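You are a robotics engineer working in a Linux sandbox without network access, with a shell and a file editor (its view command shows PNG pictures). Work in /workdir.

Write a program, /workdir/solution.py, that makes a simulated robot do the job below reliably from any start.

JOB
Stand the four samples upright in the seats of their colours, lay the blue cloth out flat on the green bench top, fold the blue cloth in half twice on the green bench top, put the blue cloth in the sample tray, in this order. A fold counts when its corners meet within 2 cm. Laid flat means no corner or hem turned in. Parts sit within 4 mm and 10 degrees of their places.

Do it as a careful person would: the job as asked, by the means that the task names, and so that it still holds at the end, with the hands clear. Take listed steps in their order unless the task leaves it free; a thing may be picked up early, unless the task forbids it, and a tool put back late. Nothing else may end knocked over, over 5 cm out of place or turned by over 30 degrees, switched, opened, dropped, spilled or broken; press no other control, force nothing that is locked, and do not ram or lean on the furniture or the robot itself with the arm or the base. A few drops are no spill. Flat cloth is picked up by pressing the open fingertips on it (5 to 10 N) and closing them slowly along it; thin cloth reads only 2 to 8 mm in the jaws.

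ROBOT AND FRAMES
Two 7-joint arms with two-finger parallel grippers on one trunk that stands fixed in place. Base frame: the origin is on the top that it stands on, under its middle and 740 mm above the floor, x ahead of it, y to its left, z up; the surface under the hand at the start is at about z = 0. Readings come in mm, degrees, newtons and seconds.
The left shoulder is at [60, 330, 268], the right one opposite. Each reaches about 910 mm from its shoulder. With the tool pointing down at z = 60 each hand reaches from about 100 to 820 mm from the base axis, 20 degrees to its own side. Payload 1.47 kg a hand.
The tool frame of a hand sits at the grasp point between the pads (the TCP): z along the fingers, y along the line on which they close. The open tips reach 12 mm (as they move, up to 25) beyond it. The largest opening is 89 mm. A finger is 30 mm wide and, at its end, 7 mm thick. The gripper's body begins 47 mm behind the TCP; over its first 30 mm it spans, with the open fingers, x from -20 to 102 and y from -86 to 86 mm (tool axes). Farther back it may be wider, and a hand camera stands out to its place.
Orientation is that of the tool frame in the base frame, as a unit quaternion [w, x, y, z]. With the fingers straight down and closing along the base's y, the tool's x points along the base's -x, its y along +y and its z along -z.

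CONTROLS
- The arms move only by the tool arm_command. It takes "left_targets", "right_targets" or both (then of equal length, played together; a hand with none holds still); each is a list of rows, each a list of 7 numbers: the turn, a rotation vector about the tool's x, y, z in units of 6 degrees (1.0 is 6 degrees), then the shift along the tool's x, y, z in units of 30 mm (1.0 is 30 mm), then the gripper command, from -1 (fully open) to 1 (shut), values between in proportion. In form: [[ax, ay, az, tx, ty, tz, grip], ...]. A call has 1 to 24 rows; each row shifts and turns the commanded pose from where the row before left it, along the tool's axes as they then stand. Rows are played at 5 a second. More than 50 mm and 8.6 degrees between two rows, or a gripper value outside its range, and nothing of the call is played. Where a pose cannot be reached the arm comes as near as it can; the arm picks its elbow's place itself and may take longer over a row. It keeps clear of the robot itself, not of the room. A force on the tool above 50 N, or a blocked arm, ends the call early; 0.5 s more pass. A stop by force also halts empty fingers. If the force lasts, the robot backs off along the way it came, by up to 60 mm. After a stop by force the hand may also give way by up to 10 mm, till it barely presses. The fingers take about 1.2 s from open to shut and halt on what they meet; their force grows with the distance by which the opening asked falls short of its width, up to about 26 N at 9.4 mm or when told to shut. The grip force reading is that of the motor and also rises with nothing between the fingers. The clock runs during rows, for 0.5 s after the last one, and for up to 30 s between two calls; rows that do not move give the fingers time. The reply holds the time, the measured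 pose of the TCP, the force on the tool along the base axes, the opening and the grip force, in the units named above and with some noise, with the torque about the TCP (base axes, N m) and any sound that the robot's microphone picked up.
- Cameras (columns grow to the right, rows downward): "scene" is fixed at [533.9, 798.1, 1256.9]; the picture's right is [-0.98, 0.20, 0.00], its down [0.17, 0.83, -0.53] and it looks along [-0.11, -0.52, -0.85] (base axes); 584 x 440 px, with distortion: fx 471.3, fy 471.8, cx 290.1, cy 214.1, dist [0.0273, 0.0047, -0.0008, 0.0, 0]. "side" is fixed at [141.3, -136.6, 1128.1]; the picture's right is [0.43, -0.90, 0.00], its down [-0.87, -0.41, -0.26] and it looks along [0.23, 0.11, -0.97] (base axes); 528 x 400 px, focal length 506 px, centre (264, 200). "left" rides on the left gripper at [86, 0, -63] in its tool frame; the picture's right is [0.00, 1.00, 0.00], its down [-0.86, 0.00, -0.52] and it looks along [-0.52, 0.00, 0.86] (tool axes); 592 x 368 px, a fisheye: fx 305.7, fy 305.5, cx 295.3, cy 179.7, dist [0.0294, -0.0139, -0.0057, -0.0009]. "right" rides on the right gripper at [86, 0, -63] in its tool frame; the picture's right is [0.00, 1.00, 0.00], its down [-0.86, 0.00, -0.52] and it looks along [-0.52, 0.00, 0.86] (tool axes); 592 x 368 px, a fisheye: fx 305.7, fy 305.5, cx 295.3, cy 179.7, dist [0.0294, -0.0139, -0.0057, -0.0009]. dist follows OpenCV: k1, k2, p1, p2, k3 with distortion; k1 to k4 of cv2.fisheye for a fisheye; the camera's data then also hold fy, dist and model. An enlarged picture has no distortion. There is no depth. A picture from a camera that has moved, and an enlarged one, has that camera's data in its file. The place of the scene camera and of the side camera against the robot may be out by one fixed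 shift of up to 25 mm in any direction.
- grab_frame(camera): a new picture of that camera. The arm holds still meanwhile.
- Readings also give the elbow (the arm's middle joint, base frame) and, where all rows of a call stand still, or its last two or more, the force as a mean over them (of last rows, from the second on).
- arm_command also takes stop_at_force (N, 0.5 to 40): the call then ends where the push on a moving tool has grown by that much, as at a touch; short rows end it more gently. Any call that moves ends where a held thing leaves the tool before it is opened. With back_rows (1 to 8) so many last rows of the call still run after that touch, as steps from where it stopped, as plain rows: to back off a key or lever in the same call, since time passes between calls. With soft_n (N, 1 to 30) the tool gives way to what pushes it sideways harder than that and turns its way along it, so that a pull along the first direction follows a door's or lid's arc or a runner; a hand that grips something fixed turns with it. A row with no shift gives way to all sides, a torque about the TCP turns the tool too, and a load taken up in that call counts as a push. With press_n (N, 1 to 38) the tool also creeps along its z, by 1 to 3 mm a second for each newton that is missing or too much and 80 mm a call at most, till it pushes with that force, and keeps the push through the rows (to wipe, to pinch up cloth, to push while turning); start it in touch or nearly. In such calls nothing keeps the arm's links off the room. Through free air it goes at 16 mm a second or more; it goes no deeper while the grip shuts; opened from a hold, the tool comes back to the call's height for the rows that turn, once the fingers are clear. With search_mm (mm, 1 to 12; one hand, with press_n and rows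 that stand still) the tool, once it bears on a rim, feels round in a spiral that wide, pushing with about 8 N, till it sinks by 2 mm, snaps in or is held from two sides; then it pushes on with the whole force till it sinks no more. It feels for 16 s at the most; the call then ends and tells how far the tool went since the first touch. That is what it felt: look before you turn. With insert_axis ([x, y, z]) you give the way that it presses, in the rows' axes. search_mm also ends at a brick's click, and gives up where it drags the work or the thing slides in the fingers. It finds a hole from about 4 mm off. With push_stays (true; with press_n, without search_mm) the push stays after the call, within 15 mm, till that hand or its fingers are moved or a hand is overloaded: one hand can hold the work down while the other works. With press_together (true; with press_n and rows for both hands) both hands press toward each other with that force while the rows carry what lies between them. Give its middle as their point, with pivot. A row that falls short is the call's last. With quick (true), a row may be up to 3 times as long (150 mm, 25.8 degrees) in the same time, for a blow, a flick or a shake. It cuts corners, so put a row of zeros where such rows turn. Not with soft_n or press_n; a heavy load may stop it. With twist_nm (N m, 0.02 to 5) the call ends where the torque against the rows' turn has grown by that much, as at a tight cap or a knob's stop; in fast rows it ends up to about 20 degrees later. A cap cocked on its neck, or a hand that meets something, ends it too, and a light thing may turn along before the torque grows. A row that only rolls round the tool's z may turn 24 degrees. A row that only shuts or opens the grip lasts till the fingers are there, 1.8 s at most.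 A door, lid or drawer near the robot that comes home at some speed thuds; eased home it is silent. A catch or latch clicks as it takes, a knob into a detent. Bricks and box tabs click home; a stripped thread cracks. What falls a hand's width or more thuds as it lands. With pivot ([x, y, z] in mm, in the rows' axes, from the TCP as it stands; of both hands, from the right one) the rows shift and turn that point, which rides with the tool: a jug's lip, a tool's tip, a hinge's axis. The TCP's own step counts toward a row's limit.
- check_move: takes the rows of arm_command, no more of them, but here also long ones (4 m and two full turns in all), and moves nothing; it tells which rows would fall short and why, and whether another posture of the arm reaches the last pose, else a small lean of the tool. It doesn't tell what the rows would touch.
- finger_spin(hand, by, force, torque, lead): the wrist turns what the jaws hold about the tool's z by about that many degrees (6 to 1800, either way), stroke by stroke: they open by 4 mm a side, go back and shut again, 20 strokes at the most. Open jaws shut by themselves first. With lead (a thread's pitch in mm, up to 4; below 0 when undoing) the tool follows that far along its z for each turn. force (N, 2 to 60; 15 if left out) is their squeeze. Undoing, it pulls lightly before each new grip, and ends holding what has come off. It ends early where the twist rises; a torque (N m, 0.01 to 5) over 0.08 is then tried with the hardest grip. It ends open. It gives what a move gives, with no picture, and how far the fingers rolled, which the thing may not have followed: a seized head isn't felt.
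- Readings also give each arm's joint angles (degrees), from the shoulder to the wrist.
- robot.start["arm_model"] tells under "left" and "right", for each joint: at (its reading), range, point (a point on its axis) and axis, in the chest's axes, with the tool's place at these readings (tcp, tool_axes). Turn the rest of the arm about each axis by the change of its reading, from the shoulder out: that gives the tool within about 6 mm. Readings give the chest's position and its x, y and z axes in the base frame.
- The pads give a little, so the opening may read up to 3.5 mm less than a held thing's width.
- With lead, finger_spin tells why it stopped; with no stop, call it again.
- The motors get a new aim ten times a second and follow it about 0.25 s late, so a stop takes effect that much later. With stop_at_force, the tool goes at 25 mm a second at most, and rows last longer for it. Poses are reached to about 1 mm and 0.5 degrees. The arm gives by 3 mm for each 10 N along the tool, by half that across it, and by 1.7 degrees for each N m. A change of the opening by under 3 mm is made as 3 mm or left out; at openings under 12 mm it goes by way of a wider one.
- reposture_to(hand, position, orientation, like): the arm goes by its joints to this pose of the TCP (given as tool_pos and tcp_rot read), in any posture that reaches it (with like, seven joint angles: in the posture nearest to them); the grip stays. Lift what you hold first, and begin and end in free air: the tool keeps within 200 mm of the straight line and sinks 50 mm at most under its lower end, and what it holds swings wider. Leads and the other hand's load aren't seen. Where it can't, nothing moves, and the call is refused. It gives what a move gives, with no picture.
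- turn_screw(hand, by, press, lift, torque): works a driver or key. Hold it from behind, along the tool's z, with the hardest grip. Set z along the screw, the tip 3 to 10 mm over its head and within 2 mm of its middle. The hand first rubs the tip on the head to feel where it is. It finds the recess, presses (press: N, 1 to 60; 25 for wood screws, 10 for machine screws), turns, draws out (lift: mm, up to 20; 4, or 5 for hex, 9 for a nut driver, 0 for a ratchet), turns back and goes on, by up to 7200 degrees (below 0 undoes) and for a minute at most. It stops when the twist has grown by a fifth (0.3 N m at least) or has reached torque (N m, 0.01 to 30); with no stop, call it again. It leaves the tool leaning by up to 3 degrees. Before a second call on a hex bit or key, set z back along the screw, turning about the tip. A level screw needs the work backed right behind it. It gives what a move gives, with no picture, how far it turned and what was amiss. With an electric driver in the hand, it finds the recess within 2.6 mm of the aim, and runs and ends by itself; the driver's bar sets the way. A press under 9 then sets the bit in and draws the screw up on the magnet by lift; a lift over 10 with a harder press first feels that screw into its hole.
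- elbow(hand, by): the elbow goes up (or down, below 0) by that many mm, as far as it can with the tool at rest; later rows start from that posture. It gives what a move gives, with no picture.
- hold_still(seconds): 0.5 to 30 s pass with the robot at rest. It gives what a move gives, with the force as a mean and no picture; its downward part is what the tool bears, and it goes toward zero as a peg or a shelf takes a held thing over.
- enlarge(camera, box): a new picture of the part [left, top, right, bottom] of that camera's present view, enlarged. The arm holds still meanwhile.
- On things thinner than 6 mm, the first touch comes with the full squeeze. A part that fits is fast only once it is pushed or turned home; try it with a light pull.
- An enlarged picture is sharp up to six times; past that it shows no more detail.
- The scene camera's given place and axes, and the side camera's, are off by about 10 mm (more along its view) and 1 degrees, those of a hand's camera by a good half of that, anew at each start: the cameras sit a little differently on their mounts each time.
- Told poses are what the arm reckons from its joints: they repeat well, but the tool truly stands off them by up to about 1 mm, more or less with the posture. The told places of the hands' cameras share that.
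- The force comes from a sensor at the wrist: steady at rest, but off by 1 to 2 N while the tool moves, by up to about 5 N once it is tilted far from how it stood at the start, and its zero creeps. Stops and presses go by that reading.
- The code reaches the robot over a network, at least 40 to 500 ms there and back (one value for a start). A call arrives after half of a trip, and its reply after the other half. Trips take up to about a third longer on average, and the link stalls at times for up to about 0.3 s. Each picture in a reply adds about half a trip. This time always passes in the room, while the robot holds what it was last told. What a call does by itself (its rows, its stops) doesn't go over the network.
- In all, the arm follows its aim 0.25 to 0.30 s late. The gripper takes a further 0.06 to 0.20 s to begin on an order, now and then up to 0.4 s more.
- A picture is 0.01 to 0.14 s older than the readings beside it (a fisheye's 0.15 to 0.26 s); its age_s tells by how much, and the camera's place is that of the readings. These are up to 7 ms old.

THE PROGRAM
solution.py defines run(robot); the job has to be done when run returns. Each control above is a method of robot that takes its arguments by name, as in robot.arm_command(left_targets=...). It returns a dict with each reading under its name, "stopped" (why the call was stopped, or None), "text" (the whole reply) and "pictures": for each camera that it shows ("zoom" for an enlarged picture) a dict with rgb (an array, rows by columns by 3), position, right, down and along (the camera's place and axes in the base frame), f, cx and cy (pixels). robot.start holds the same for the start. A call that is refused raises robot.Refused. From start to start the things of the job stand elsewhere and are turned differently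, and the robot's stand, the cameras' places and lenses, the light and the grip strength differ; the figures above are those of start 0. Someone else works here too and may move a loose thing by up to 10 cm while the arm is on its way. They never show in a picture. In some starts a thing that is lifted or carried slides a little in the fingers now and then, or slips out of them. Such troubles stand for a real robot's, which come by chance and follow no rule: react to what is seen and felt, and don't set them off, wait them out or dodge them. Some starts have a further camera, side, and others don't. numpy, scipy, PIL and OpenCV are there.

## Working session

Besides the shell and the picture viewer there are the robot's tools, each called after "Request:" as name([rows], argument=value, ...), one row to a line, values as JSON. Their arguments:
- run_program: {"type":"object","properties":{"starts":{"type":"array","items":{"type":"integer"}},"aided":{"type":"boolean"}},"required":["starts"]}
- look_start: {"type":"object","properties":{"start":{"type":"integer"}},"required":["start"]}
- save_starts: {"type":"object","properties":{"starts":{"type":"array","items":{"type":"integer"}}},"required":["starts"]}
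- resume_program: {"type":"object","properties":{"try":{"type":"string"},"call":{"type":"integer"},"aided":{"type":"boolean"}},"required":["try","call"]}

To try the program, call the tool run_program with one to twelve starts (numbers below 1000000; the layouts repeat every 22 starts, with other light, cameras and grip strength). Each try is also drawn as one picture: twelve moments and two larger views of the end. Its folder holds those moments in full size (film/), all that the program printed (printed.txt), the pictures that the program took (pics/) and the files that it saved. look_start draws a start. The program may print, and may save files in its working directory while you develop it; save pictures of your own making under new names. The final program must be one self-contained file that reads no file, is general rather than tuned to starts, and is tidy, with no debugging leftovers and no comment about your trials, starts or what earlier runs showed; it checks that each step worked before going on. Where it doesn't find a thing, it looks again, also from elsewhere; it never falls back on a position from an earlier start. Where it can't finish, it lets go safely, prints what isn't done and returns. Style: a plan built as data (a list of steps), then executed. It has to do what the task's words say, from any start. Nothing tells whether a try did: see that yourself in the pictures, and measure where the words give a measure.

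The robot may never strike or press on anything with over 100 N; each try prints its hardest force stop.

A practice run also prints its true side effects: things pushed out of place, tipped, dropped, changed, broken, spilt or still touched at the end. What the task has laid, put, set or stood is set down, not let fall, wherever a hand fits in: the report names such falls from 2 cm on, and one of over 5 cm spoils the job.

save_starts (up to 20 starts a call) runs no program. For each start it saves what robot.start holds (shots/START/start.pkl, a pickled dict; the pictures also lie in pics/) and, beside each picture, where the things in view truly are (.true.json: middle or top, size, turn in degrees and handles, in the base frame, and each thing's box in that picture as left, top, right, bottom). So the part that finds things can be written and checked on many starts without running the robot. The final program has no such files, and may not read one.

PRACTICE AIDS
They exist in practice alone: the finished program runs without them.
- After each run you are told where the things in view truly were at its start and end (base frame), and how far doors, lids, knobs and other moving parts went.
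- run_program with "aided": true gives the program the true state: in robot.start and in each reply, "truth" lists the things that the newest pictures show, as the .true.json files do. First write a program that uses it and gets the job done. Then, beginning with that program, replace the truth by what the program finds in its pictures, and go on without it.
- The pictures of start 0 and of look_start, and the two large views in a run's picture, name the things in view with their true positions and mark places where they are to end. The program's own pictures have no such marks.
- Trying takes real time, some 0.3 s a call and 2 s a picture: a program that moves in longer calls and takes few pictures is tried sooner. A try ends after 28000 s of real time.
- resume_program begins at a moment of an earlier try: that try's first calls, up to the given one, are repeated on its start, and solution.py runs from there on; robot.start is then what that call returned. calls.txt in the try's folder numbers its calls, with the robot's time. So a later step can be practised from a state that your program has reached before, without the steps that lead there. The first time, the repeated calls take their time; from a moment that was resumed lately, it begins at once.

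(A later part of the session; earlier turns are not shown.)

```bash
cd /workdir; cat src/f_cloth.py
```

```text
# ---------------------------------------------------------------- handling the cloth

PARK = {hand: Way(np.array([300, 480 * side, 330]), pointing(180 + 30 * side), WIDE) for hand, side in SIDE.items()}
INSET = 50  # from a corner to the grip on its hem
FARTHEST = 625  # the camera and the cloth stay this side of the wall
WALL = 688
BODY = np.array([[x, y, -60] for x in (-20, 102) for y in (-86, 86)])  # the gripper's outline, in the tool's frame
OVERHANG = 25  # of the folded strip, over the bench's edge
ASIDE = 52  # from the middle of the folded cloth's open end to the grip, toward the four corners
JAMMED = 9  # shut fingers that stay wider apart than this hardly hold the cloth
DOG_EAR = 16  # a corner that lacks more than this is turned in
PATIENCE = 2000  # s; no new move to open the cloth is begun after that

# Where the camera stands to look at the cloth: places to try in turn, its height and its pitch.
Post = namedtuple('Post', 'places height pitch')
OVER_LANE = Post(((330, -40), (250, -60), (400, 60), (380, 400), (150, 650)), 690, 28)
OVER_EDGE = Post(((390, -190), (330, -180), (440, -120)), 560, 38)

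# The fingers close at a spot; inward is the side on which the cloth is to trail; tilt lowers the camera's side.
Spot = namedtuple('Spot', 'place inward yaw tilt', defaults=(None, 0))
# how far inside the edge; the opening at first and the inner pad's share of it; its height over the outer pad;
# the press; the least thickness in the jaws
Pinch = namedtuple('Pinch', 'depth width share rise force least')
TIP = Pinch(48, 42, 0, 0, 7, 1.2)
MIDDLE = Pinch(0, 42, 0.5, 0, 7, 1.2)
ONE_HEM = Pinch(33, 37, 0, 0, 6, 1.2)
FOUR_HEMS = Pinch(50, 60, 0, -0.7, 12, 3.2)

# How far on and how high the hands are as they lay the doubled cloth. Done briskly, the hems trail before they land.
SWEEP = ((0, 183), (80, 160), (160, 95), (220, 45), (245, 32))

# The fingertips' way in a fold: the part of its span, the height as a part of half that and in mm, and the lean.
# It comes down straight, which keeps the flap curved, so that its free corners do not droop.
PAGE_TURN = ((0.01, 0.1, 6, 60), (0.08, 0.42, 4, 60), (0.26, 0.78, 6, 30), (0.5, 1, 0, 0), (0.88, 0.24, 16, 0), (1, 0, 16, -22))


def pad_way(spot, opening, z, lean=0, share=0):
    """The hand at a spot with its fingertips at the level z; share is the inner pad's part of the opening."""
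    rotation = leaning(spot.yaw, spot.inward, lean) @ spin([0, -spot.tilt, 0])
    closing = at(spot.inward, 0) * np.cos(np.radians(lean)) + UP * np.sin(np.radians(lean))
    middle = at(spot.place, z) + closing * opening * (share - 0.5)
    return Way(middle - rotation[:, 2] * tip_reach(opening), rotation, opening)


def lean_for(rise, opening):
    """The lean that lifts one fingertip so far above the other."""
    return np.clip(np.degrees(rise / (opening + 7)), -6, 6)


def middle_of(spots):
    return np.mean([spot.place for spot in spots.values()], 0)


def moved(spots, place, turn):
    """The spots, turned about their middle and with that at a place."""
    return {hand: Spot(place[:2] + turned(spot.place - middle_of(spots), turn), turned(spot.inward, turn),
                       spot.yaw + turn, spot.tilt) for hand, spot in spots.items()}


def ways_along(spots, path):
    """The hands' ways that take the spots along a path of places and turns."""
    steps = [(moved(spots, place, turn), place[2]) for place, turn in path]
    return {hand: [pad_way(some[hand], 0, z - tip_reach(0))._replace(opening=None) for some, z in steps] for hand in spots}


def lifting(spots, place, turn):
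    """The path on which the cloth is lifted, turned and brought to a place."""
    start = middle_of(spots)
    return [(at(start + part * (place[:2] - start), rise * place[2]), part * turn)
            for part, rise in ((0, 0.3), (0.25, 0.6), (0.5, 0.82), (0.75, 0.96), (1, 1))]


def laying(start, end, top, turn, low=30):
    """The path that lays a hanging cloth down: gentle enough for its lower edge to trail and not tuck under."""
    return [(at(np.add(start, part * np.subtract(end, start)), low + rise * (top - low)), turn)
            for part, rise in ((0, 1.07), (0, 1), (0.2, 0.88), (0.88, 0.09), (1, 0))]


def with_yaws(spots, path=()):
    """Turns each hand the one of its two ways round that spares the wrists and keeps the cameras clear."""
    def strain(choice):
        ways = ways_along(choice, [(at(middle_of(spots), 0), 0), *path])
        twists = [np.abs(np.unwrap([twist(hand, *way[:2]) for way in ways[hand]], period=360)).max() for hand in spots]
        farthest = max((way.place + way.rotation @ CAMERA)[0] for hand in spots for way in ways[hand])
        total = sum(most + 5 * max(0, most - 160) for most in twists) + 20 * max(0, farthest - FARTHEST)
        if len(spots) == 2:
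            line = spots['left'].place - spots['right'].place
            facing = sum(max(0, SIDE[hand] * toward(spot.yaw) @ unit(line)) for hand, spot in choice.items())
            total += 20 * max(0, 150 + 45 * facing + 20 * (facing > 1.2) - norm(line))
        return total

    options = ([spot._replace(yaw=heading(spot.inward) + side) for side in (90, -90)] for spot in spots.values())
    return min((dict(zip(spots, choice)) for choice in product(*options)), key=strain)


def reach_lack(hand, place):
    """How far a place on the bench lies outside the ring that a hand reaches."""
    radius = norm(place[..., :2] - SHOULDER[hand])
    return np.maximum(0, np.maximum(215 - radius, radius - 685))


def hardship(pair):
    """How badly two spots lie for the hands: out of their reach, or with the arms close together."""
    left, right = (np.linspace(SHOULDER[hand], spot.place, 20) for hand, spot in pair.items())
    cramped = max(0, 200 - norm(left[:, None] - right).min())
    return 3 * sum(reach_lack(hand, spot.place) for hand, spot in pair.items()) + cramped


def share_out(*spots):
    return min((dict(zip(HANDS, pair)) for pair in (spots, spots[::-1])), key=hardship)


def tip_spot(corner):
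    return Spot(corner.place + TIP.depth * corner.inward, corner.inward)


def hem_spots(hem):
    along = unit(hem.ends[1] - hem.ends[0])
    spots = []
    for end, cornered, sense in zip(hem.ends, hem.cornered, (1, -1)):
        place = end + sense * along * (INSET if cornered else 20)
        bow = (hem.points[norm(hem.points - place).argmin()] - place) @ across(along) * (not cornered)
        spots.append(Spot(place + (ONE_HEM.depth + bow) * across(along), across(along)))
    return share_out(*spots)


def ordered(quad, way):
    """A quad's corners, anticlockwise, from the edge that lies farthest back along a way."""
    return np.roll(quad, -np.argmin((quad + np.roll(quad, -1, 0)) @ way), 0)


def short_side_first(quad):
    return np.roll(quad, -np.argmin(sides(quad)), 0)


def full_sides(quad):
    """The sides of the flat cloth, in the order of a quad's."""
    return np.roll([BREADTH, LENGTH] * 2, np.argmin(sides(quad)))


def edge_spots(quad, index, insets, depth=20):
    """Spots for the two hands, near the ends of one of a quad's sides."""
    first, second = quad[index], quad[index - 3]
    along = unit(second - first)
    return share_out(*(Spot(end + depth * across(along), across(along))
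                       for end in (first + insets[0] * along, second - insets[1] * along)))


def spine_spots(quad):
    """Near the ends of the long middle line, and a little toward the half that will lie on top."""
    ends = share_out(*(Spot(end, None) for end in (quad[::2] + quad[1::2]) / 2))
    line = unit(ends['left'].place - ends['right'].place)
    return {hand: Spot(end.place - SIDE[hand] * 20 * line + 4 * across(line), across(line)) for hand, end in ends.items()}


class ClothWork:
    """Spreads the cloth, folds it and carries it."""

    def __init__(self, arms, eye):
        self.arms, self.eye = arms, eye
        self.edge = None
        self.lane = None
        self.shape = None
        self.tail = None

    def views(self, post):
        """Takes the hands off the cloth, and yields a view from each of a post's places."""
        right = self.arms.place('right')
        if right[1] > -150:
            self.arms.go('right', Way(at(right, max(right[2], 120))), Way(np.array([max(right[0], 330), -220, 200])))
        for place in np.array(post.places):
            self.eye.hover(place, post.height, pitch=post.pitch, other=PARK['right'])
            yield place, self.eye.look()

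    def find_room(self, tray):
        """Finds the bench's edge, and the lane: how far left the left hand may lay the cloth, clear of the tray."""
        self.lane = min(120, tray.to_base(TRAY_OUTLINE)[:, 1].min() - 75)
        self.edge = next(filter(None, (bench_edge(view) for _, view in self.views(OVER_EDGE))), None)
        if self.edge is None:
            raise Failure("the bench's edge was not found")

    def over_strip(self):
        return Post([self.edge.beside(x, depth) for x, depth in ((410, 290), (350, 330))], 560, 38)

    def look(self, post, level=2):
        """Looks at the cloth from above, and from elsewhere if it does not show: its shape."""
        for place, view in self.views(post):
            shape = Shape(view, place, self.edge, level)
            if shape.spread:
                middle, radius = cv2.minEnclosingCircle(shape.outline.astype(np.float32))
                self.shape = Shape(self.eye.zoom(at(middle, level), radius + 25), middle, self.edge, level)
                LOG('look', self.shape.spread, CLOTH())  #dev
                if self.shape.spread:
                    return self.shape
        raise Failure('the cloth was not found')

    def holding(self, hand):
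        return TIP.least <= self.arms.opening(hand) < 14

    def touch(self, pose, force):
        """Sets the fingertips on the cloth, with an idle hand out of the way: whether that went as planned.

        pose gives the hands' ways for a level of the fingertips.
        """
        arms, goals = self.arms, pose(70)
        idle = {hand: PARK[hand] for hand in HANDS if hand not in goals and not self.holding(hand)}
        apart = all(norm(a.place - b.place - 200 * (a.rotation - b.rotation)[:, 2]) > 135
                    for a, b in combinations(goals.values(), 2))
        clear = all((way.place + BODY @ way.rotation.T)[:, 0].max() < WALL for way in goals.values())
        return (apart and clear and arms.travel(goals | idle, 95) < 6
                and arms.arrives({hand: [way] for hand, way in pose(8).items()})
                and not arms.move({hand: [Way()] for hand in goals}, rows=4, press_n=force))

    def pinch(self, spots, how):
        """Presses the fingertips on the cloth and closes them."""
        def pose(z, part=0):
            opening = how.width * (1 - part)
            return {hand: pad_way(spot, opening, z, lean_for(how.rise, opening), how.share) for hand, spot in spots.items()}

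        arms = self.arms
        if self.touch(pose, how.force):
            steps = [pose(0, part) for part in np.linspace(0, 1, 7)[1:]]
            arms.finish({hand: [step[hand]._replace(place=at(step[hand].place, arms.place(hand)[2])) for step in steps]
                         for hand in spots}, press_n=how.force)
            arms.move({hand: [Way()] for hand in spots})
            ST(arms, 'pinched', *spots)  #dev
            for _ in range(3):
                self.squeeze([hand for hand in spots if JAMMED < arms.opening(hand)])
            return True
        return False

    def squeeze(self, hands):
        """Eases the fingers and shuts them anew, which collapses a crease that stands edgewise between them."""
        arms = self.arms
        if hands:
            arms.finish({hand: [Way(arms.place(hand) + UP, opening=arms.opening(hand) + 4), Way(opening=0), Way(), Way()]
                         for hand in hands}, rows=2)
            ST(arms, 'squeezed', *hands)  #dev

    def take(self, spots, how):
        """Pinches the cloth at the spots, more widely where that fails at first; lets go if it still does."""
        missing = spots
        for wider in (0, 6, 12):
            deeper = wider * (how.share == 0)
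            trial = {hand: spot._replace(place=spot.place + deeper * spot.inward) for hand, spot in missing.items()}
            if not self.pinch(trial, how._replace(width=how.width + wider)):
                break
            missing = {hand: spots[hand] for hand in missing if not how.least <= self.arms.opening(hand) < 14}
            if not missing:
                return True
            self.let_go(missing, how)
        self.let_go(spots, how)
        self.tail = None
        return False

    def let_go(self, spots, how):
        """Opens the fingers the way they closed, and lifts the hands."""
        arms, width = self.arms, how.width + 4
        places = {hand: arms.place(hand) + at(spot.inward * width * (how.share - 0.5), 0) for hand, spot in spots.items()}
        arms.finish({hand: [Way(place, opening=width)] for hand, place in places.items()}, rows=5)
        arms.finish({hand: [Way(at(place, max(place[2], 100)))] for hand, place in places.items()})

    def stroke(self, spots, force=8):
        """Pins the cloth at the spots with one finger, and strokes outward with the other, which hardly presses."""
        def pose(z, gap=10):
            return {hand: pad_way(spot, gap, z, lean_for(-1, gap)) for hand, spot in spots.items()}

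        arms = self.arms
        if self.touch(pose, force):
            levels = {hand: arms.place(hand)[2] - way.place[2] for hand, way in pose(0).items()}
            for gaps in np.linspace(10, 86, 13)[1:].reshape(3, 4):
                arms.move({hand: [pose(level, gap)[hand] for gap in gaps] for hand, level in levels.items()}, press_n=force)
                CS('stroked')  #dev
        arms.move({hand: [Way(at(arms.place(hand), 100))] for hand in spots})

    def follow(self, spots, path, step):
        """Takes the held spots along a path, to its end even if the cloth slips out: where they then are."""
        self.arms.finish(ways_along(spots, path), step=step, quick=step > 50)
        return moved(spots, *path[-1])

    def set_down(self, spots, path, step, how):
        """Lets the hanging cloth come to rest at the start of a path, lays it along the rest, and lets go."""
        self.follow(spots, path[:1], min(step, 33))
        self.arms.move({hand: [Way()] for hand in spots}, rows=5)
        self.let_go(self.follow(spots, path[1:], step), how)

    def drag(self, spot):
        """Hangs the cloth from one spot and draws it out along the bench; the left hand fetches what lies far left."""
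        if reach_lack('right', spot.place) > reach_lack('left', spot.place) + 20:
            return self.fetch(spot)
        start, end = np.array([175, self.lane - 25]), np.array([570, -280])
        turn = wrap(heading(start - end) - heading(spot.inward), 180)
        up = [(at(spot.place, 150), 0), (at((spot.place + start) / 2 + [40, 0], 380), turn / 2)]
        down = laying(start, end, 465, turn)
< truncated lines 297-358 >
...f.shape, self.tail
        if tail is None or not shape.corners:
            return self.drag(self.heap_spot())

        def merit(hem):
            whole = all(hem.cornered) and min(abs(hem.length - np.array([BREADTH, LENGTH]))) < 22
            size = 500 - 60 * (hem.length > 345) if whole else min(hem.length, BREADTH)
            return size + sum(hem.ends) @ tail / 20 - whole * max(shape.bluntness(hem.ends)) - hardship(hem_spots(hem))

        hems = [hem for hem in shape.hems() if 228 < hem.length < LENGTH + 20]
        tip = max(shape.corners, key=lambda corner: corner.place @ tail - 0.3 * corner.angle)
        others = [corner for corner in shape.corners if norm(tip_spot(corner).place - tip_spot(tip).place) > 200]
        if hems and not stuck:
            hem = max(hems, key=merit)
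            LOG('HEM', hem.length, hem.cornered, near_truth(hem.ends[0]), near_truth(hem.ends[1]))  #dev
            self.lay(hem_spots(hem), ONE_HEM)
        elif others and not stuck:
            other = max(others, key=lambda corner: min(norm(corner.place - tip.place), 400) - corner.angle)
            LOG('ENDS', norm(other.place - tip.place), near_truth(tip.place), near_truth(other.place))  #dev
            self.lay(share_out(tip_spot(tip), tip_spot(other)), TIP)
        else:
            LOG('DRAG', near_truth(tip.place))  #dev
            self.drag(tip_spot(tip))

    def smooth_corner(self, quad, index):
        """Strokes a corner out, from behind where its tip lies if it is turned over."""
        corner, outline = quad[index], self.shape.outline
        lack = outline[norm(outline - corner).argmin()] - corner
        inward = unit(lack + 8 * unit(unit(quad[index - 1] - corner) + unit(quad[index - 3] - corner)))
        hand = 'left' if corner[1] > quad[:, 1].mean() else 'right'
        self.stroke(with_yaws({hand: Spot(corner + max(2 * norm(lack) + 24, 70) * inward, inward)}))

    def turn_over(self, quad, index):
        """Lays the cloth on its other face, by the short hem that does not end at a corner."""
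        side = min(((index + 1) % 4, (index + 2) % 4), key=lambda side: sides(quad)[side])
        self.lay(edge_spots(quad, side, (INSET, INSET), ONE_HEM.depth), ONE_HEM, flip=True)

    def slide(self, spots, shifts, step, opening=12):
        """Presses the fingertips on the cloth at the spots, and draws each along its shift."""
        arms, spots = self.arms, with_yaws(spots)
        if self.touch(lambda z: {hand: pad_way(spot, opening, z, share=0.5) for hand, spot in spots.items()}, 6):
            arms.finish({hand: [Way(arms.place(hand) + at(shifts[hand], 0))] for hand in spots}, step=step, press_n=6)
        arms.finish({hand: [Way(at(arms.place(hand), 100))] for hand in spots})

    def square_up(self, quad, _):
        """Draws the cloth's shorter diagonal out."""
        diagonals = quad[:2] - quad[2:]
        short = np.argmin(norm(diagonals))
        way, length = unit(diagonals[short]), min(3 + np.ptp(norm(diagonals)) / 3, 14)
        spots = share_out(Spot(quad[short] - 60 * way, -way), Spot(quad[short + 2] + 60 * way, way))
        self.slide(spots, {hand: -length * spot.inward for hand, spot in spots.items()}, 1.5)

    def room_to_tug(self, quad, index):
        """Spots on a hem and a shift for them that keep the arms and the cloth in their bounds, or None."""
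        for insets, length in product(((35, 35), (70, 35), (35, 70), (70, 70), (110, 35), (35, 110)), (45, 35, 25)):
            spots = edge_spots(quad, index, insets)
            shift = -length * spots['left'].inward
            ends = {hand: spot._replace(place=spot.place + shift) for hand, spot in spots.items()}
            x, y = (quad + shift).T
            if (max(hardship(spots), hardship(ends)) < 90 and x.min() > 130 and x.max() < FARTHEST and y.max() < self.lane + 65
                    and all(norm(end.place - SHOULDER[hand]) > 248 for hand, end in ends.items())):
                return spots, shift
        return None

    def tug(self, quad, index):
        """Draws the cloth along the bench by one hem, which unrolls the hem that trails."""
        spots, shift = self.room_to_tug(quad, index)
        apart = unit(spots['left'].place - spots['right'].place)
        self.slide(spots, {hand: shift + SIDE[hand] * 3 * apart for hand in spots}, 5)

    def open_quad(self):
        """The cloth's corners, if it lies so far open that its flaws can be dealt with one by one."""
        shape = self.shape
        if shape.spread < 0.88:
            return None
        quad = ordered(shape.quad(), (1, 0))
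        LOG('quad', full_sides(quad) - sides(quad), shape.shortfall(quad), shape.bluntness(quad), shape.bow(quad), np.ptp(norm(quad[:2] - quad[2:])), len(shape.creases()), [near_truth(q) for q in quad])  #dev
        if (max(abs(sides(quad) - full_sides(quad))) > 24 or shape.bow(quad, ends=2) > 16
                or max(shape.shortfall(quad)) > 48 or hardship(spine_spots(short_side_first(quad))) > 60):
            return None
        return quad

    def remedies(self, quad, slack):
        """What may help against each flaw of an open cloth: moves, each with its corner or hem."""
        shape, short = self.shape, full_sides(quad) - sides(quad)
        lacks = shape.shortfall(quad)
        found = [(self.smooth_corner, corner) for corner in np.argsort(-lacks)
                 if lacks[corner] > 13 + slack or shape.bluntness(quad)[corner] > slack]
        if max(lacks) > DOG_EAR:
            return found
        for side in (0, 1):
            if short[side::2].mean() > 4 + slack or short[side::2].max() > 9 + slack:
                found += [(self.tug, side + 1), (self.tug, (side + 3) % 4)]
        if np.ptp(norm(quad[:2] - quad[2:])) > 8 + slack:
            found += [(self.square_up, 0), (self.square_up, 1)]
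        return found

    def touch_up(self, slack):
        """Takes the last curls and the skew out of an open cloth: whether it then lies flat."""
        tried = []
        while (quad := self.open_quad()) is not None:
            needed = self.remedies(quad, slack)
            # The hem by which the cloth was laid down tends to curl, even where that hardly shows.
            first = [] if tried or self.tail is None else [(self.tug, np.argmax((quad + np.roll(quad, -1, 0)) @ self.tail))]
            untried = [(move, index) for move, index in first + needed
                       if (move, index) not in tried and (move != self.tug or self.room_to_tug(quad, index))]
            if not untried or len(tried) > 5:
                return not needed
            move, index = untried[0]
            LOG('TOUCH', move.__name__, index)  #dev
            tried.append((move, index))
            move(quad, index)
            self.look(OVER_LANE)
        return False

    def spread(self):
        """Works on the cloth until it lies flat and square, with all its corners out."""
        self.tail = None
        best, idle, rounds, tucked = 0, 0, 0, 0
        while self.arms.readings['t'] < PATIENCE:
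            rounds += self.look(OVER_LANE).spread > 0.94
            if self.touch_up(slack=np.clip(rounds - 2, 0, 3)):
                return
            opened, quad = self.shape.spread, self.open_quad()
            best, idle = (opened, 0) if opened > min(best + 0.03, 0.88) or idle == 3 else (best, idle + 1)
            lacks = [0] if quad is None else self.shape.shortfall(quad)
            tucked += max(lacks) > DOG_EAR
            # A corner that stays in after a stroke and another laying lies underneath, out of the fingers' reach.
            if max(lacks) > DOG_EAR and tucked % 2 == 0:
                LOG('FLIP')  #dev
                self.turn_over(quad, np.argmax(lacks))
            else:
                self.open_further(stuck=idle == 3)
        raise Failure('the cloth does not lie flat')

    def fold_lengthwise(self):
        """Lifts the cloth by its long middle line, so that the halves hang together, and lays it near the edge."""
        spots = spine_spots(short_side_first(self.shape.quad()))
        middle = middle_of(spots)
        turn = wrap(heading(self.edge.inward) - heading(spots['left'].place - spots['right'].place))
        down = [(at(self.edge.beside(285 + on, HALF + 15), z), turn) for on, z in SWEEP]
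        up = [(at(middle, 100), 0), (at(middle, 186), 0), (at((middle + down[0][0][:2]) / 2, 186), turn / 2)]
        spots = with_yaws(spots, up + down)
        if not self.take(spots, MIDDLE):
            raise Failure('the cloth could not be pinched on its middle line')
        self.follow(spots, up, 20)
        self.set_down(spots, down, 105, MIDDLE._replace(width=32, share=0))
        self.check_fold(BREADTH / 2 + 1, LENGTH)

    def draw_to_edge(self):
        """Slides the folded strip till one end hangs over the edge, where both layers can be taken by their faces."""
        for tries_left in (2, 1, 0):
            quad = ordered(self.shape.quad(), self.edge.inward)
            near, far = (quad[0] + quad[1]) / 2, (quad[2] + quad[3]) / 2
            way, lack = unit(far - near), self.edge.depth(far) - (LENGTH - OVERHANG)
            LOG('lack', lack)  #dev
            if -8 < lack < 5:
                return
            if tries_left:
                place = far - (LENGTH - OVERHANG - 25 if lack > 0 else 35) * way
                self.slide({'right': Spot(place, across(way))}, {'right': -lack * way}, 4, opening=75)
                self.look(self.over_strip(), 4)
        raise Failure("the cloth's end does not hang over the edge")

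    def grip_end(self, pose, overhang):
        """Brings one finger up under the overhanging end and closes the other on it: whether they hold it."""
        arms = self.arms
        if (arms.travel({'right': pose(-overhang - 12, 60, 60, 78), 'left': PARK['left']}, 150) < 6
                and not arms.go('right', pose(-overhang - 12, -42, 60, 78), pose(0, -42, 60, 78), pose(0, -20, 60, 60),
                                pose(0, 2, 60, 55), stop_at_force=6)):
            arms.go('right', *(pose(0, 2, 60, opening) for opening in (45, 35, 25, 15, 5, 0, 0, 0)))
            ST(arms, 'face grip', 'right'); CS('face grip')  #dev
            if self.holding('right'):
                return True
            arms.finish({'right': [pose(0, 2, 60, 55)]}, rows=5)
        ST(arms, 'NO GRIP', 'right')  #dev
        arms.finish({'right': [Way(arms.place('right') - at(55 * self.edge.inward, 0)), pose(-70, 120, 60, 55)]})
        return False

    def fold_across(self):
        """Takes the strip's end by its faces, over the bench's edge, and lays it on the other end."""
        arms = self.arms

        def pose(along, z, lean, opening, share=1):
            return pad_way(Spot(near + (along - gap) * way, way, heading(way) + 90), opening, z, lean, share)

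        for gap in (5, 10, 14):
            self.draw_to_edge()
            quad = ordered(self.shape.quad(), self.edge.inward)
            near, far = (quad[a] + 67 * unit(quad[b] - quad[a]) for a, b in ((0, 1), (3, 2)))
            way, overhang = unit(far - near), LENGTH - norm(far - near)
            LOG('across', near, far, overhang)  #dev
            if self.grip_end(pose, overhang):
                break
            self.look(self.over_strip(), 4)
        else:
            raise Failure("the cloth's end could not be gripped")
        span = LENGTH - 2 * (overhang - gap) - 9
        arms.finish({'right': [pose(part * span, low + rise * span / 2, lean, 0) for part, rise, low, lean in PAGE_TURN]},
                    step=20)
        ST(arms, 'turned', 'right'); CS('turned')  #dev
        arms.finish({'right': [pose(span, 16, -22, 14, 0)]}, rows=4)
        arms.finish({'right': [pose(span + 25, 50, -22, 14, 0), pose(span + 25, 130, -22, 14, 0)]}, step=10)
        self.check_fold(BREADTH / 2 + 3, HALF)

    def check_fold(self, breadth, length):
        """Fails unless the cloth shows as a smooth rectangle of this size; returns its corners."""
        shape = self.look(self.over_strip(), 4)
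        quad = ordered(shape.quad(), self.edge.inward)
        misfit = sides(quad) - [breadth, length] * 2
        LOG('FOLD', misfit, shape.bow(quad), shape.shortfall(quad), len(shape.creases()), GAPS(1 if length > 300 else 2))  #dev
        if max(abs(misfit)) > 11 or shape.bow(quad) > 12 or max(shape.shortfall(quad)) > 18 or len(shape.creases()) > 25:
            raise Failure("the fold's corners do not meet")
        return quad

    def put_in(self, tray):
        """Hangs the folded cloth from its four open hems, beside its corners, and lays it on the tray's floor."""
        arms = self.arms
        quad = ordered(self.check_fold(BREADTH / 2 + 3, HALF), -self.edge.inward)
        along = unit(quad[1] - quad[0])
        place = (quad[0] + quad[1]) / 2 + ASIDE * along + FOUR_HEMS.depth * across(along)
        spots = {'left': Spot(place, across(along), heading(-along))}
        top = HALF + 10

        def path_in(back):
            start, end = tray.origin + 112 * back, tray.origin - 58 * back - ASIDE * across(back)
            return laying(start, end, FLOOR + top, heading(start - end) - heading(across(along)), FLOOR + 32)

        path = min(map(path_in, toward(tray.yaw + np.array([90, -90]))),
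                   key=lambda path: max(abs(twist('left', *way[:2])) for way in ways_along(spots, path)['left']))
        if not self.take(spots, FOUR_HEMS):
            raise Failure('the folded cloth could not be picked up')
        CS('scooped')  #dev
        self.follow(spots, [(at(place + 0.15 * HALF * across(along), 0.52 * top), 0), (at(place, 1.15 * top), 0)], 20)
        ST(arms, 'hangs', 'left'); CS('hangs')  #dev
        if not self.holding('left') or hanging_width(self.eye.look(), place, along) > 90:
            self.set_down(spots, laying(place, place - 0.6 * HALF * across(along), top, 0), 20, FOUR_HEMS)
            raise Failure('not all layers of the cloth came up')
        arms.finish({'left': arms.arc('left', ways_along(spots, path)['left'][0], LENGTH + 30)}, step=25)
        ST(arms, 'carried', 'left'); CS('carried')  #dev
        if not self.holding('left'):
            raise Failure('the folded cloth slipped out of the fingers')
        self.set_down(spots, path, 20, FOUR_HEMS._replace(width=28))

    def check_in(self, tray):
        """Fails unless the cloth lies within the tray's rim, still folded."""
        shape = self.look(Post([tray.origin, tray.to_base([0, 60])], 480, 20), FLOOR + 4)
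        quad = ordered(shape.quad(), toward(tray.yaw + 90))
        misfit = sides(quad) - [BREADTH / 2 + 3, HALF] * 2
        LOG('TRAY', misfit, shape.bow(quad), shape.shortfall(quad), len(shape.creases()), np.abs(tray.to_tray(shape.outline)).max(0), GAPS(2))  #dev
        if (np.abs(tray.to_tray(shape.outline)) > [116, 136]).any():
            raise Failure('the cloth is not in the tray')
        if max(misfit) > 20 or min(misfit) < -55 or len(shape.creases()) > 450:
            raise Failure('the cloth has not stayed folded')
```

```bash
cd /workdir; sed -n 290,365p src/f_cloth.py; cat src/g_plan.py
```

```text
        """Hangs the cloth from one spot and draws it out along the bench; the left hand fetches what lies far left."""
        if reach_lack('right', spot.place) > reach_lack('left', spot.place) + 20:
            return self.fetch(spot)
        start, end = np.array([175, self.lane - 25]), np.array([570, -280])
        turn = wrap(heading(start - end) - heading(spot.inward), 180)
        up = [(at(spot.place, 150), 0), (at((spot.place + start) / 2 + [40, 0], 380), turn / 2)]
        down = laying(start, end, 465, turn)
        spots = with_yaws({'right': spot}, up + down)
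        if self.take(spots, TIP):
            self.follow(spots, up, 40)
            self.set_down(spots, down, 40, TIP)
            self.tail = unit(start - end)

    def fetch(self, spot):
        """Brings the cloth to where both hands reach it, high over the tray."""
        spots = with_yaws({'left': spot})
        path = laying((320, 60), (400, -200), 430, -50 - heading(spot.place - SHOULDER['left']))
        if self.take(spots, TIP):
            self.arms.finish({'left': self.arms.arc('left', ways_along(spots, path)['left'][0], 500)}, step=25)
            self.set_down(spots, path, 30, TIP)
        self.tail = None

    def stretch(self, spots):
        """Draws the hands apart until the cloth between them is taut: where the spots then are."""
        arms, y = self.arms, middle_of(spots)[1]
        if all(map(self.holding, HANDS)):
            arms.move({hand: [Way(arms.place(hand) * [1, 0, 1] + [0, y + SIDE[hand] * 230, 0])] for hand in HANDS},
                      step=5, stop_at_force=3)
            ST(arms, 'stretched', *HANDS)  #dev
        return {hand: spot._replace(place=arms.place(hand)[:2] - [0, SIDE[hand] * 3]) for hand, spot in spots.items()}

    def lay(self, spots, how, flip=False):
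        """Hangs the cloth from two spots, stretched unless they lie on one hem, and lays it along the lane."""
        line = spots['left'].place - spots['right'].place
        turn, span = wrap(90 - heading(line)), norm(line)
        depth, width = np.ptp(turned(self.shape.outline, turn), axis=0)
        forward = how is TIP or (turned(spots['left'].inward, turn)[0] < 0) != flip
        path = lifting(spots, at([370, self.lane - max(span, 380 * (how is TIP)) / 2], 410), turn)
        spots = with_yaws(spots, path + laying((150, self.lane - span / 2), (570, self.lane - span / 2), 0, turn))
        if not self.take(spots, how):
            return
        spots = self.follow(spots, path, 40)
        if flip:
            spots = {hand: spot._replace(inward=-spot.inward) for hand, spot in spots.items()}
        if how is TIP:
            spots = self.stretch(spots)
            span = norm(spots['left'].place - spots['right'].place)
            top = np.interp(span, (300, 345, 400), (385, 315, 290))
        else:
            top = np.interp(span, (230, 350), (340, 315)) if width > depth else 385
        near = 80 + np.sqrt(max(120 ** 2, 212 ** 2 - (self.lane - span - SHOULDER['right'][1]) ** 2))
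        start, end = ((x, self.lane - span / 2) for x in ((150, 570) if forward else (585 if top > 350 else 605, near)))
        LOG('  lay', forward, span, top)  #dev
        self.set_down(spots, laying(start, end, top, 0), 33, how)
        self.tail = unit(np.subtract(start, end))

    def heap_spot(self):
        """A spot well inside the heap that is easy to reach."""
        shape = self.shape
        depth = shape.sample(shape.depth, shape.body)
        awkward = np.minimum(reach_lack('right', shape.body), reach_lack('left', shape.body) + 40)
        awkward += np.maximum(0, 150 - norm(shape.body)) + np.maximum(0, shape.body[:, 0] - 530)
        place = shape.body[np.argmax(np.minimum(depth, 35) + 0.3 * shape.body[:, 0] - 2 * awkward)]
        inward = across(unit(place - SHOULDER['right']))
        return Spot(place + TIP.width / 2 * inward, inward)

    def open_further(self, stuck):
        """One move that opens the cloth: by a hem if one shows, else by two far tips, else by one."""
        shape, tail = self.shape, self.tail
        if tail is None or not shape.corners:
            return self.drag(self.heap_spot())

        def merit(hem):
            whole = all(hem.cornered) and min(abs(hem.length - np.array([BREADTH, LENGTH]))) < 22
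            size = 500 - 60 * (hem.length > 345) if whole else min(hem.length, BREADTH)
            return size + sum(hem.ends) @ tail / 20 - whole * max(shape.bluntness(hem.ends)) - hardship(hem_spots(hem))


# ---------------------------------------------------------------- the job

RETRIES = 3

# what the step is for, what does and checks it, and the step to go back to if it fails
Step = namedtuple('Step', 'name action back', defaults=(None,))


def make_plan(samples, cloth):
    seating = [Step(f'stand the {sample.name} in its seat', partial(samples.stand, sample)) for sample in SAMPLES]
    first, flat = seating[0].name, 'lay the cloth flat'
    return [*seating,
            Step('find room for the cloth', lambda: cloth.find_room(samples.tray)),
            Step(flat, cloth.spread),
            Step('fold the cloth once', cloth.fold_lengthwise, flat),
            Step('fold the cloth again', cloth.fold_across, flat),
            Step('check the tray', samples.confirm, first),
            Step('put the cloth in the tray', lambda: cloth.put_in(samples.tray), flat),
            Step('check the cloth in the tray', lambda: cloth.check_in(samples.tray), flat),
            Step('check the samples', samples.confirm, first)]


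def let_go_safely(arms):
    """Sets down what the hands hold, and lifts them clear."""
    for hand in HANDS:
        if arms.asked[hand] == 0:
            arms.go(hand, Way(at(arms.place(hand), 30)), stop_at_force=4)
            arms.finish({hand: [Way(opening=arms.opening(hand) + 20)]}, rows=4)
        arms.go(hand, Way(at(arms.place(hand), max(arms.place(hand)[2], 150))))


def run(robot):
    arms = Arms(robot)
    eye = Eye(arms)
    plan = make_plan(SampleWork(arms, eye), ClothWork(arms, eye))
    names = [step.name for step in plan]
    index, retries = 0, RETRIES
    while index < len(plan):
        step = plan[index]
        try:
            LOG('STEP', step.name, 't%.0f' % arms.readings['t'])  #dev
            step.action()
            index += 1
        except (Failure, robot.Refused, ValueError, cv2.error) as trouble:
            print(f'Could not {step.name}: {trouble}')
            LOG('TROUBLE', step.name, trouble, '' if isinstance(trouble, Failure) else traceback.format_exc()[-700:])  #dev
            let_go_safely(arms)
            if not retries:
                print('Not done:', '; '.join(names[index:]))
                return
            retries -= 1
            index = names.index(step.back or step.name)
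    print('Done.')
```

```bash
cd /workdir; cat src/b_arms.py src/e_shape.py
```

```text
# ---------------------------------------------------------------- the arms

HANDS = ('left', 'right')
SIDE = {'left': 1, 'right': -1}
SHOULDER = {'left': np.array([60.0, 330.0]), 'right': np.array([60.0, -330.0])}
CAMERA = np.array([86.0, 0.0, -63.0])
WIDE = 89
SHOULDER_HEIGHT = 268
WRIST_BACK, WRIST_ASIDE, STRETCH = 247, 76, 640  # from the TCP to the wrist, and from there to the shoulder at most

# A point on a hand's way; what is None stays as it is.
Way = namedtuple('Way', 'place rotation opening', defaults=(None, None, None))


def tip_reach(opening):
    """How far the fingertips stand beyond the TCP."""
    return 12 + 13 * np.sqrt(max(0, 1 - (opening / WIDE) ** 2))


def wrist(hand, place, rotation):
    """The wrist's offset from the shoulder, seen from above."""
    return (place - WRIST_BACK * rotation[:, 2])[:2] - SHOULDER[hand]


def within_reach(hand, place, rotation):
    """The place, drawn toward the shoulder as far as is needed to keep the elbow bent."""
    shoulder = at(SHOULDER[hand], SHOULDER_HEIGHT)
    places = np.linspace(place, at(shoulder, place[2]), 400)
    local = (places - shoulder) @ rotation
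    return places[np.argmax(np.hypot(norm(local[:, :2]) - WRIST_ASIDE, local[:, 2] - WRIST_BACK) <= STRETCH)]


def twist(hand, place, rotation):
    """How far the wrist is turned from the middle of its range, where the camera faces outward."""
    return wrap(yaw_and_lean(rotation)[0] - heading(wrist(hand, place, rotation)) - 180)


def posed(state):
    return spin(state[4:7]) @ pointing(state[3])


def row(start, end):
    """The robot's row that leads from one state (place, yaw, lean, opening) to the next."""
    rotation = posed(start)
    turn = Rotation.from_matrix(rotation.T @ posed(end)).as_rotvec(degrees=True)
    return np.r_[turn / 6, (end - start)[:3] @ rotation / 30, np.clip(1 - 2 * end[7] / WIDE, -1, 1)].tolist()


class Arms:
    """Turns ways through the base frame into the robot's rows and keeps its latest readings."""

    def __init__(self, robot):
        self.robot = robot
        self.readings = robot.start
        self.asked = {hand: self.opening(hand) for hand in HANDS}
        self.ahead = {}

    def place(self, hand):
        return np.array(self.readings[hand + '_tool_pos'], float)

    def rotation(self, hand):
        return Rotation.from_quat(np.roll(self.readings[hand + '_tcp_rot'], -1)).as_matrix()

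    def opening(self, hand):
        return self.readings[hand + '_opening']

    def states(self, hand, ways):
        """Place, yaw, lean and opening along the ways; from one to the next the hand turns the short way."""
        yaw, lean = yaw_and_lean(self.rotation(hand))
        states = [np.r_[self.place(hand), yaw, lean, self.asked[hand]]]
        for way in ways:
            state = states[-1].copy()
            if way.place is not None:
                state[:3] = way.place
            if way.rotation is not None:
                yaw, state[4:7] = yaw_and_lean(way.rotation)
                state[3] += wrap(yaw - state[3])
            if way.opening is not None:
                state[7] = way.opening
            if way.place is not None:
                state[:3] = within_reach(hand, state[:3], posed(state))
            states.append(state)
        return np.array(states)

    def move(self, ways, step=45, rows=1, **options):
        """Plays equally many ways for each hand named, and returns why it stopped early, or None.

        Each call starts from the measured poses; the ways that were not played are left in self.ahead.
        """
        self.ahead = {hand: [Way(s[:3], posed(s), s[7]) for s in self.states(hand, some)[1:]]
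                      for hand, some in ways.items()}
        while any(self.ahead.values()):
            paths = {hand: self.states(hand, some) for hand, some in self.ahead.items()}
            legs = np.diff(list(paths.values()), axis=1)
            needed = np.maximum(norm(legs[..., :3]) / step, (abs(legs[..., 3]) + norm(legs[..., 4:7])) / 8.4)
            counts = np.maximum(np.ceil(needed.max(0) - 0.01), rows).astype(int)
            targets = {}
            for hand, path in paths.items():
                fine = [path[0]] + [s for a, b, n in zip(path, path[1:], counts) for s in np.linspace(a, b, n + 1)[1:]]
                targets[hand + '_targets'] = [row(a, b) for a, b in zip(fine, fine[1:25])]
                self.asked[hand] = fine[:25][-1][7]
            self.readings = self.robot.arm_command(**targets, **options)
            short = re.search(r'out of reach.*?row \d+', self.readings['text'])
            stop = self.readings['stopped'] or (short and short[0])
            last = re.search(r'row (\d+)', stop or '')
            played = np.sum(np.cumsum(counts) <= (int(last[1]) - 1 if last else 24))
            self.ahead = {hand: some[played:] for hand, some in self.ahead.items()}
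            CHECK(self, paths, options)  #dev
            if stop:
                return stop
        return None

    def finish(self, ways, **options):
        """Plays ways to their end, past a slip and past what is out of reach; returns any other stop."""
        for _ in range(12):
            stop = self.move(ways, **options) or ''
            if 'out of reach' in stop:
                ways = {hand: some[1:] for hand, some in self.ahead.items()}
            elif 'left the tool' in stop:
                ways = self.ahead
            else:
                break
        return stop

    def arrives(self, ways, step=45, within=6):
        """Plays ways, and tells whether the hands came to their ends."""
        return not self.move(ways, step) and all(norm(self.place(hand) - some[-1].place) < within
                                                 for hand, some in ways.items())

    def go(self, hand, *ways, **options):
        return self.move({hand: ways}, **options)

    def shift(self, hand, by, opening=None, **options):
        return self.go(hand, Way(self.place(hand) + by, opening=opening), **options)

    def settle(self, goals, within):
        """Corrects what the hands lack of their goals, and returns how far off they stay."""
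        for tries_left in (3, 2, 1, 0):
            error = max(norm((self.place(hand) - goal.place) * [1, 1, 0.5]) for hand, goal in goals.items())
            if error <= within or not tries_left:
                return error
            self.move({hand: [goal, Way()] for hand, goal in goals.items()}, step=25)

    def arc(self, hand, goal, height, legs=6):
        """Ways up to a safe height, round the shoulder and down to the goal, with the wrist clear of its stop."""
        start, rotation = self.place(hand), self.rotation(hand)
        ends = np.array([[norm(p[:2] - SHOULDER[hand]), heading(p[:2] - SHOULDER[hand]), max(p[2], height)]
                         for p in (start, goal.place)])
        first, last = self.states(hand, [goal])
        turn = (heading(wrist(hand, *goal[:2])) + twist(hand, *goal[:2])
                - heading(wrist(hand, start, rotation)) - SIDE[hand] * self.readings[hand + '_joint angles'][6])
        last[3] = first[3] + turn + wrap(last[3] - first[3] - turn)
        ways = [Way(at(start, ends[0, 2]))]
        for part in np.linspace(0, 1, legs + 1)[1:]:
            radius, bearing, z = ends[0] + part * (ends[1] - ends[0])
            ways.append(Way(at(SHOULDER[hand] + radius * toward(bearing), z), posed(first + part * (last - first))))
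        return ways + [goal]

    def travel(self, goals, height, within=4):
        """Brings empty hands to their goals, and returns how far off they stay."""
        for hand in goals:
            self.relax(hand, height)
        self.finish({hand: self.arc(hand, goal, height) for hand, goal in goals.items()})
        return self.settle(goals, within)

    def relax(self, hand, height):
        """Brings an arm that has drifted into a strained posture back to one with its elbow up."""
        joints = self.readings[hand + '_joint angles']
        if abs(joints[1]) < 95 and abs(joints[2]) < 85 and joints[3] > 25:
            return
        LOG('RELAX', hand, joints)  #dev
        bearing = np.clip(SIDE[hand] * heading(self.place(hand)[:2] - SHOULDER[hand]), 0, 60) * SIDE[hand]
        self.go(hand, Way(at(self.place(hand), max(self.place(hand)[2], height, 200))))
        try:
            self.readings = self.robot.reposture_to(
                hand=hand, position=at(SHOULDER[hand] + 350 * toward(bearing), 380).tolist(),
                orientation=np.roll(Rotation.from_matrix(pointing(bearing + 180)).as_quat(), 1).tolist(),
                like=[-SIDE[hand] * bearing, -25, 0, 100, 0, 55, 0])
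        except self.robot.Refused as reason:
            print(f'The {hand} arm keeps its posture: {reason}')
        LOG('RELAXED', self.readings[hand + '_joint angles'], self.readings['stopped'])  #dev

    def picture(self, camera, box=None):
        self.readings = self.robot.hold_still(seconds=0.5)
        if box is None:
            return self.robot.grab_frame(camera=camera)['pictures'][camera]
        return self.robot.enlarge(camera=camera, box=box)['pictures']['zoom']


# ---------------------------------------------------------------- seeing the cloth

LENGTH, BREADTH = 390, 312
HALF = LENGTH / 2

# its place, the way into the cloth, the angle that the cloth fills round it, and its index in the outline
Corner = namedtuple('Corner', 'place inward angle index')
# its ends, anticlockwise, the outline along it, its length, and which of its ends are corners
Hem = namedtuple('Hem', 'ends points length cornered')


class Edge(namedtuple('Edge', 'place inward')):
    """The bench's right edge: a place on it, and the way into the bench."""

    def depth(self, points):
        return (points - self.place) @ self.inward

    def beside(self, x, depth):
        along = across(self.inward)
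        return self.place + along * (x - self.place[0]) / along[0] + depth * self.inward


def bench_edge(view):
    """The straight line at which the green top ends on the right, or None."""
    grid = Grid([430, -450], 180, 1.5)
    r, g, b = np.moveaxis(cv2.GaussianBlur(view.plan(grid, 0).astype(np.float32), (0, 0), 1), -1, 0)
    green = g - np.maximum(r, b)
    _, labels, sizes, _ = cv2.connectedComponentsWithStats(np.uint8(green > 0.45 * np.percentile(green[-60:], 70)))
    rows = (labels == 1 + np.argmax(sizes[1:, cv2.CC_STAT_AREA])).argmax(0)
    points = grid.place(np.c_[np.arange(grid.size), rows - 0.5])
    fit = cv2.fitLine(points.astype(np.float32), cv2.DIST_L1, 0, 0.01, 0.001)[:, 0].astype(float)
    edge = Edge(fit[2:], across(fit[:2]) * np.sign(fit[0]))
    straight = np.mean((abs(edge.depth(points)) < 3) & (rows > 0))
    LOG('edge', edge, straight)  #dev
    return edge if straight > 0.55 and edge.inward[1] > 0.97 else None


def blueness(view):
    r, g, b = np.moveaxis(cv2.GaussianBlur(view.rgb.astype(np.float32), (0, 0), 0.8), -1, 0)
    return (b - g) / (r + g + b + 30)


def hanging_width(view, place, along):
    """How wide the cloth that hangs from the camera's hand shows against the bench below a place, seen edge-on."""
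    grid = Grid(place, 120, 2)
    near = abs((grid.points() - place) @ along) < 50
    LOG('width', np.sum(near & (view.plan(grid, 0, blueness(view)) > 0.03)) * grid.step ** 2 / 100)  #dev
    return np.sum(near & (view.plan(grid, 0, blueness(view)) > 0.03)) * grid.step ** 2 / 100


class Shape:
    """The cloth's outline on the bench near a place; it runs anticlockwise, and is empty if no cloth is there."""

    def __init__(self, view, near, edge, level):
        self.grid = Grid(near, 400, 1.5)
        blue = view.plan(self.grid, level, blueness(view))
        x, y = np.moveaxis(self.grid.points(), -1, 0)
        clear_of_mast = (x > 80) | (y < -60) & (x > -40) | (y > 200)
        mask = np.uint8((blue > 0.03) & clear_of_mast & (edge.depth(self.grid.points()) > 0))
        mask = cv2.morphologyEx(mask, cv2.MORPH_OPEN, np.ones((3, 3)))
        contours = cv2.findContours(mask, cv2.RETR_EXTERNAL, cv2.CHAIN_APPROX_NONE)[0]
        outlines = [self.grid.place(c[::-1, 0]) for c in contours if cv2.contourArea(c) > 2000]
        self.outline = max(outlines, key=lambda o: self.grid.fill(o)[blue > 0.12].sum(), default=np.zeros((0, 2)))
        self.mask = self.grid.fill(self.outline) if outlines else 0 * mask
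        self.body = self.grid.points()[self.mask > 0]
        self.spread = len(self.body) * self.grid.step ** 2 / (LENGTH * BREADTH)
        light = cv2.GaussianBlur(view.rgb.sum(-1, dtype=np.float32), (0, 0), 0.8)
        self.light = cv2.GaussianBlur(np.log(view.plan(self.grid, level, light) + 10), (0, 0), 0.8)

    @cached_property
    def depth(self):
        return depth_inside(self.mask, self.grid.step)

    def creases(self):
        """The places well inside the outline where the shading shows a tuck or the edge of a layer."""
        slope = np.hypot(*np.gradient(self.light, self.grid.step))
        return self.grid.points()[(slope > 0.03) & (self.depth > 16)]

    def sample(self, image, points):
        column, row = np.moveaxis(np.clip(np.round(self.grid.cell(points)).astype(int), 0, self.grid.size - 1), -1, 0)
        return image[row, column]

    def angles(self, radius):
        """The angle that the cloth fills within a radius, at each point of the outline."""
        disc = norm(Grid([0, 0], radius, self.grid.step).points()) <= radius
        return 360 * self.sample(correlate(self.mask.astype(np.float32), disc / disc.sum()), self.outline)

    @cached_property
    def corners(self):
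        near, far = self.angles(24), self.angles(50)
        found = []
        for index in np.argsort(near + far / 2):
            place = self.outline[index]
            if near[index] + far[index] / 2 < 228 and all(norm(place - corner.place) > 30 for corner in found):
                inward = unit(self.body[norm(self.body - place) < 40].mean(0) - place)
                found.append(Corner(place, inward, far[index], index))
        return found

    def straight_run(self, corner, sense):
        """The outline from just past a corner on, forward or back, as far as it runs straight."""
        points = np.roll(self.outline, -corner.index, 0)[sense * np.arange(len(self.outline) // 2)]
        points = points[np.argmax(norm(points - corner.place) > 22):]
        for end in range(10, len(points), 2):
            bow = abs((points[:end] - points[0]) @ across(unit(points[end] - points[0])))
            if bow.max() > 5 + 0.025 * norm(points[end] - points[0]):
                return points[:max(bow.argmax(), end - 25) + 1]
        return points

    def hems(self):
        """The straight edges that begin at what looks like one of the cloth's own corners."""
        square = []
        for corner in self.corners:
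            runs = [self.straight_run(corner, sense) for sense in (1, -1)]
            if min(norm(run[-1] - run[0]) for run in runs) > 50:
                ways = [unit(run[:70][-1] - run[0]) for run in runs]
                if abs(wrap(heading(ways[1]) - heading(ways[0]) - 92)) < 17:
                    tip = runs[0][0] + ways[0] * np.linalg.solve(np.transpose(ways), runs[1][0] - runs[0][0])[0]
                    square.append((tip, runs))
        hems = []
        for tip, runs in square:
            for run, sense in zip(runs, (1, -1)):
                others = [other for other, _ in square if norm(other - run[-1]) < 35]
                ends = [tip, others[0] if others else run[-1]]
                hems.append(Hem(ends[::sense], run, norm(ends[1] - tip), [True, bool(others)][::sense]))
        return hems

    def quad(self):
        """Where the four straight lines that fit the outline best meet, anticlockwise."""
        points = cv2.boxPoints(cv2.minAreaRect(self.outline.astype(np.float32))).astype(float)
        for width in (45, 15, 6):
            lines = []
            for a, b in zip(points, np.roll(points, -1, 0)):
                along, aside = ((self.outline - a) @ np.array([unit(b - a), across(unit(b - a))]).T).T
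                near = self.outline[(abs(aside) < width) & (along > 15) & (along < norm(b - a) - 15)]
                fit = cv2.fitLine(np.vstack([near, a, b]).astype(np.float32), cv2.DIST_HUBER, 2, 0.01, 0.01)[:, 0]
                lines.append(np.r_[across(fit[:2]), -across(fit[:2]) @ fit[2:]])
            meets = np.cross(lines, np.roll(lines, 1, 0))
            points = meets[:, :2] / meets[:, 2:]
        return points

    def bluntness(self, points):
        """By how many degrees the outline near each point is blunter than a corner that lies out."""
        angles, distances = self.angles(24), norm(np.asarray(points)[:, None] - self.outline)
        return np.array([max(0, angles[some < max(30, some.min() + 5)].min() - 127) for some in distances])

    def shortfall(self, points):
        """How far the points lie from the outline."""
        return norm(np.asarray(points)[:, None] - self.outline).min(1)

    def bow(self, quad, ends=1):
        """How far a quad's sides stray from the outline, with so many of twelve points left out at their ends."""
        return self.shortfall(np.linspace(quad, np.roll(quad, -1, 0), 12)[ends:-ends].reshape(-1, 2)).max()


def sides(quad):
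    return norm(np.roll(quad, -1, 0) - quad)
```

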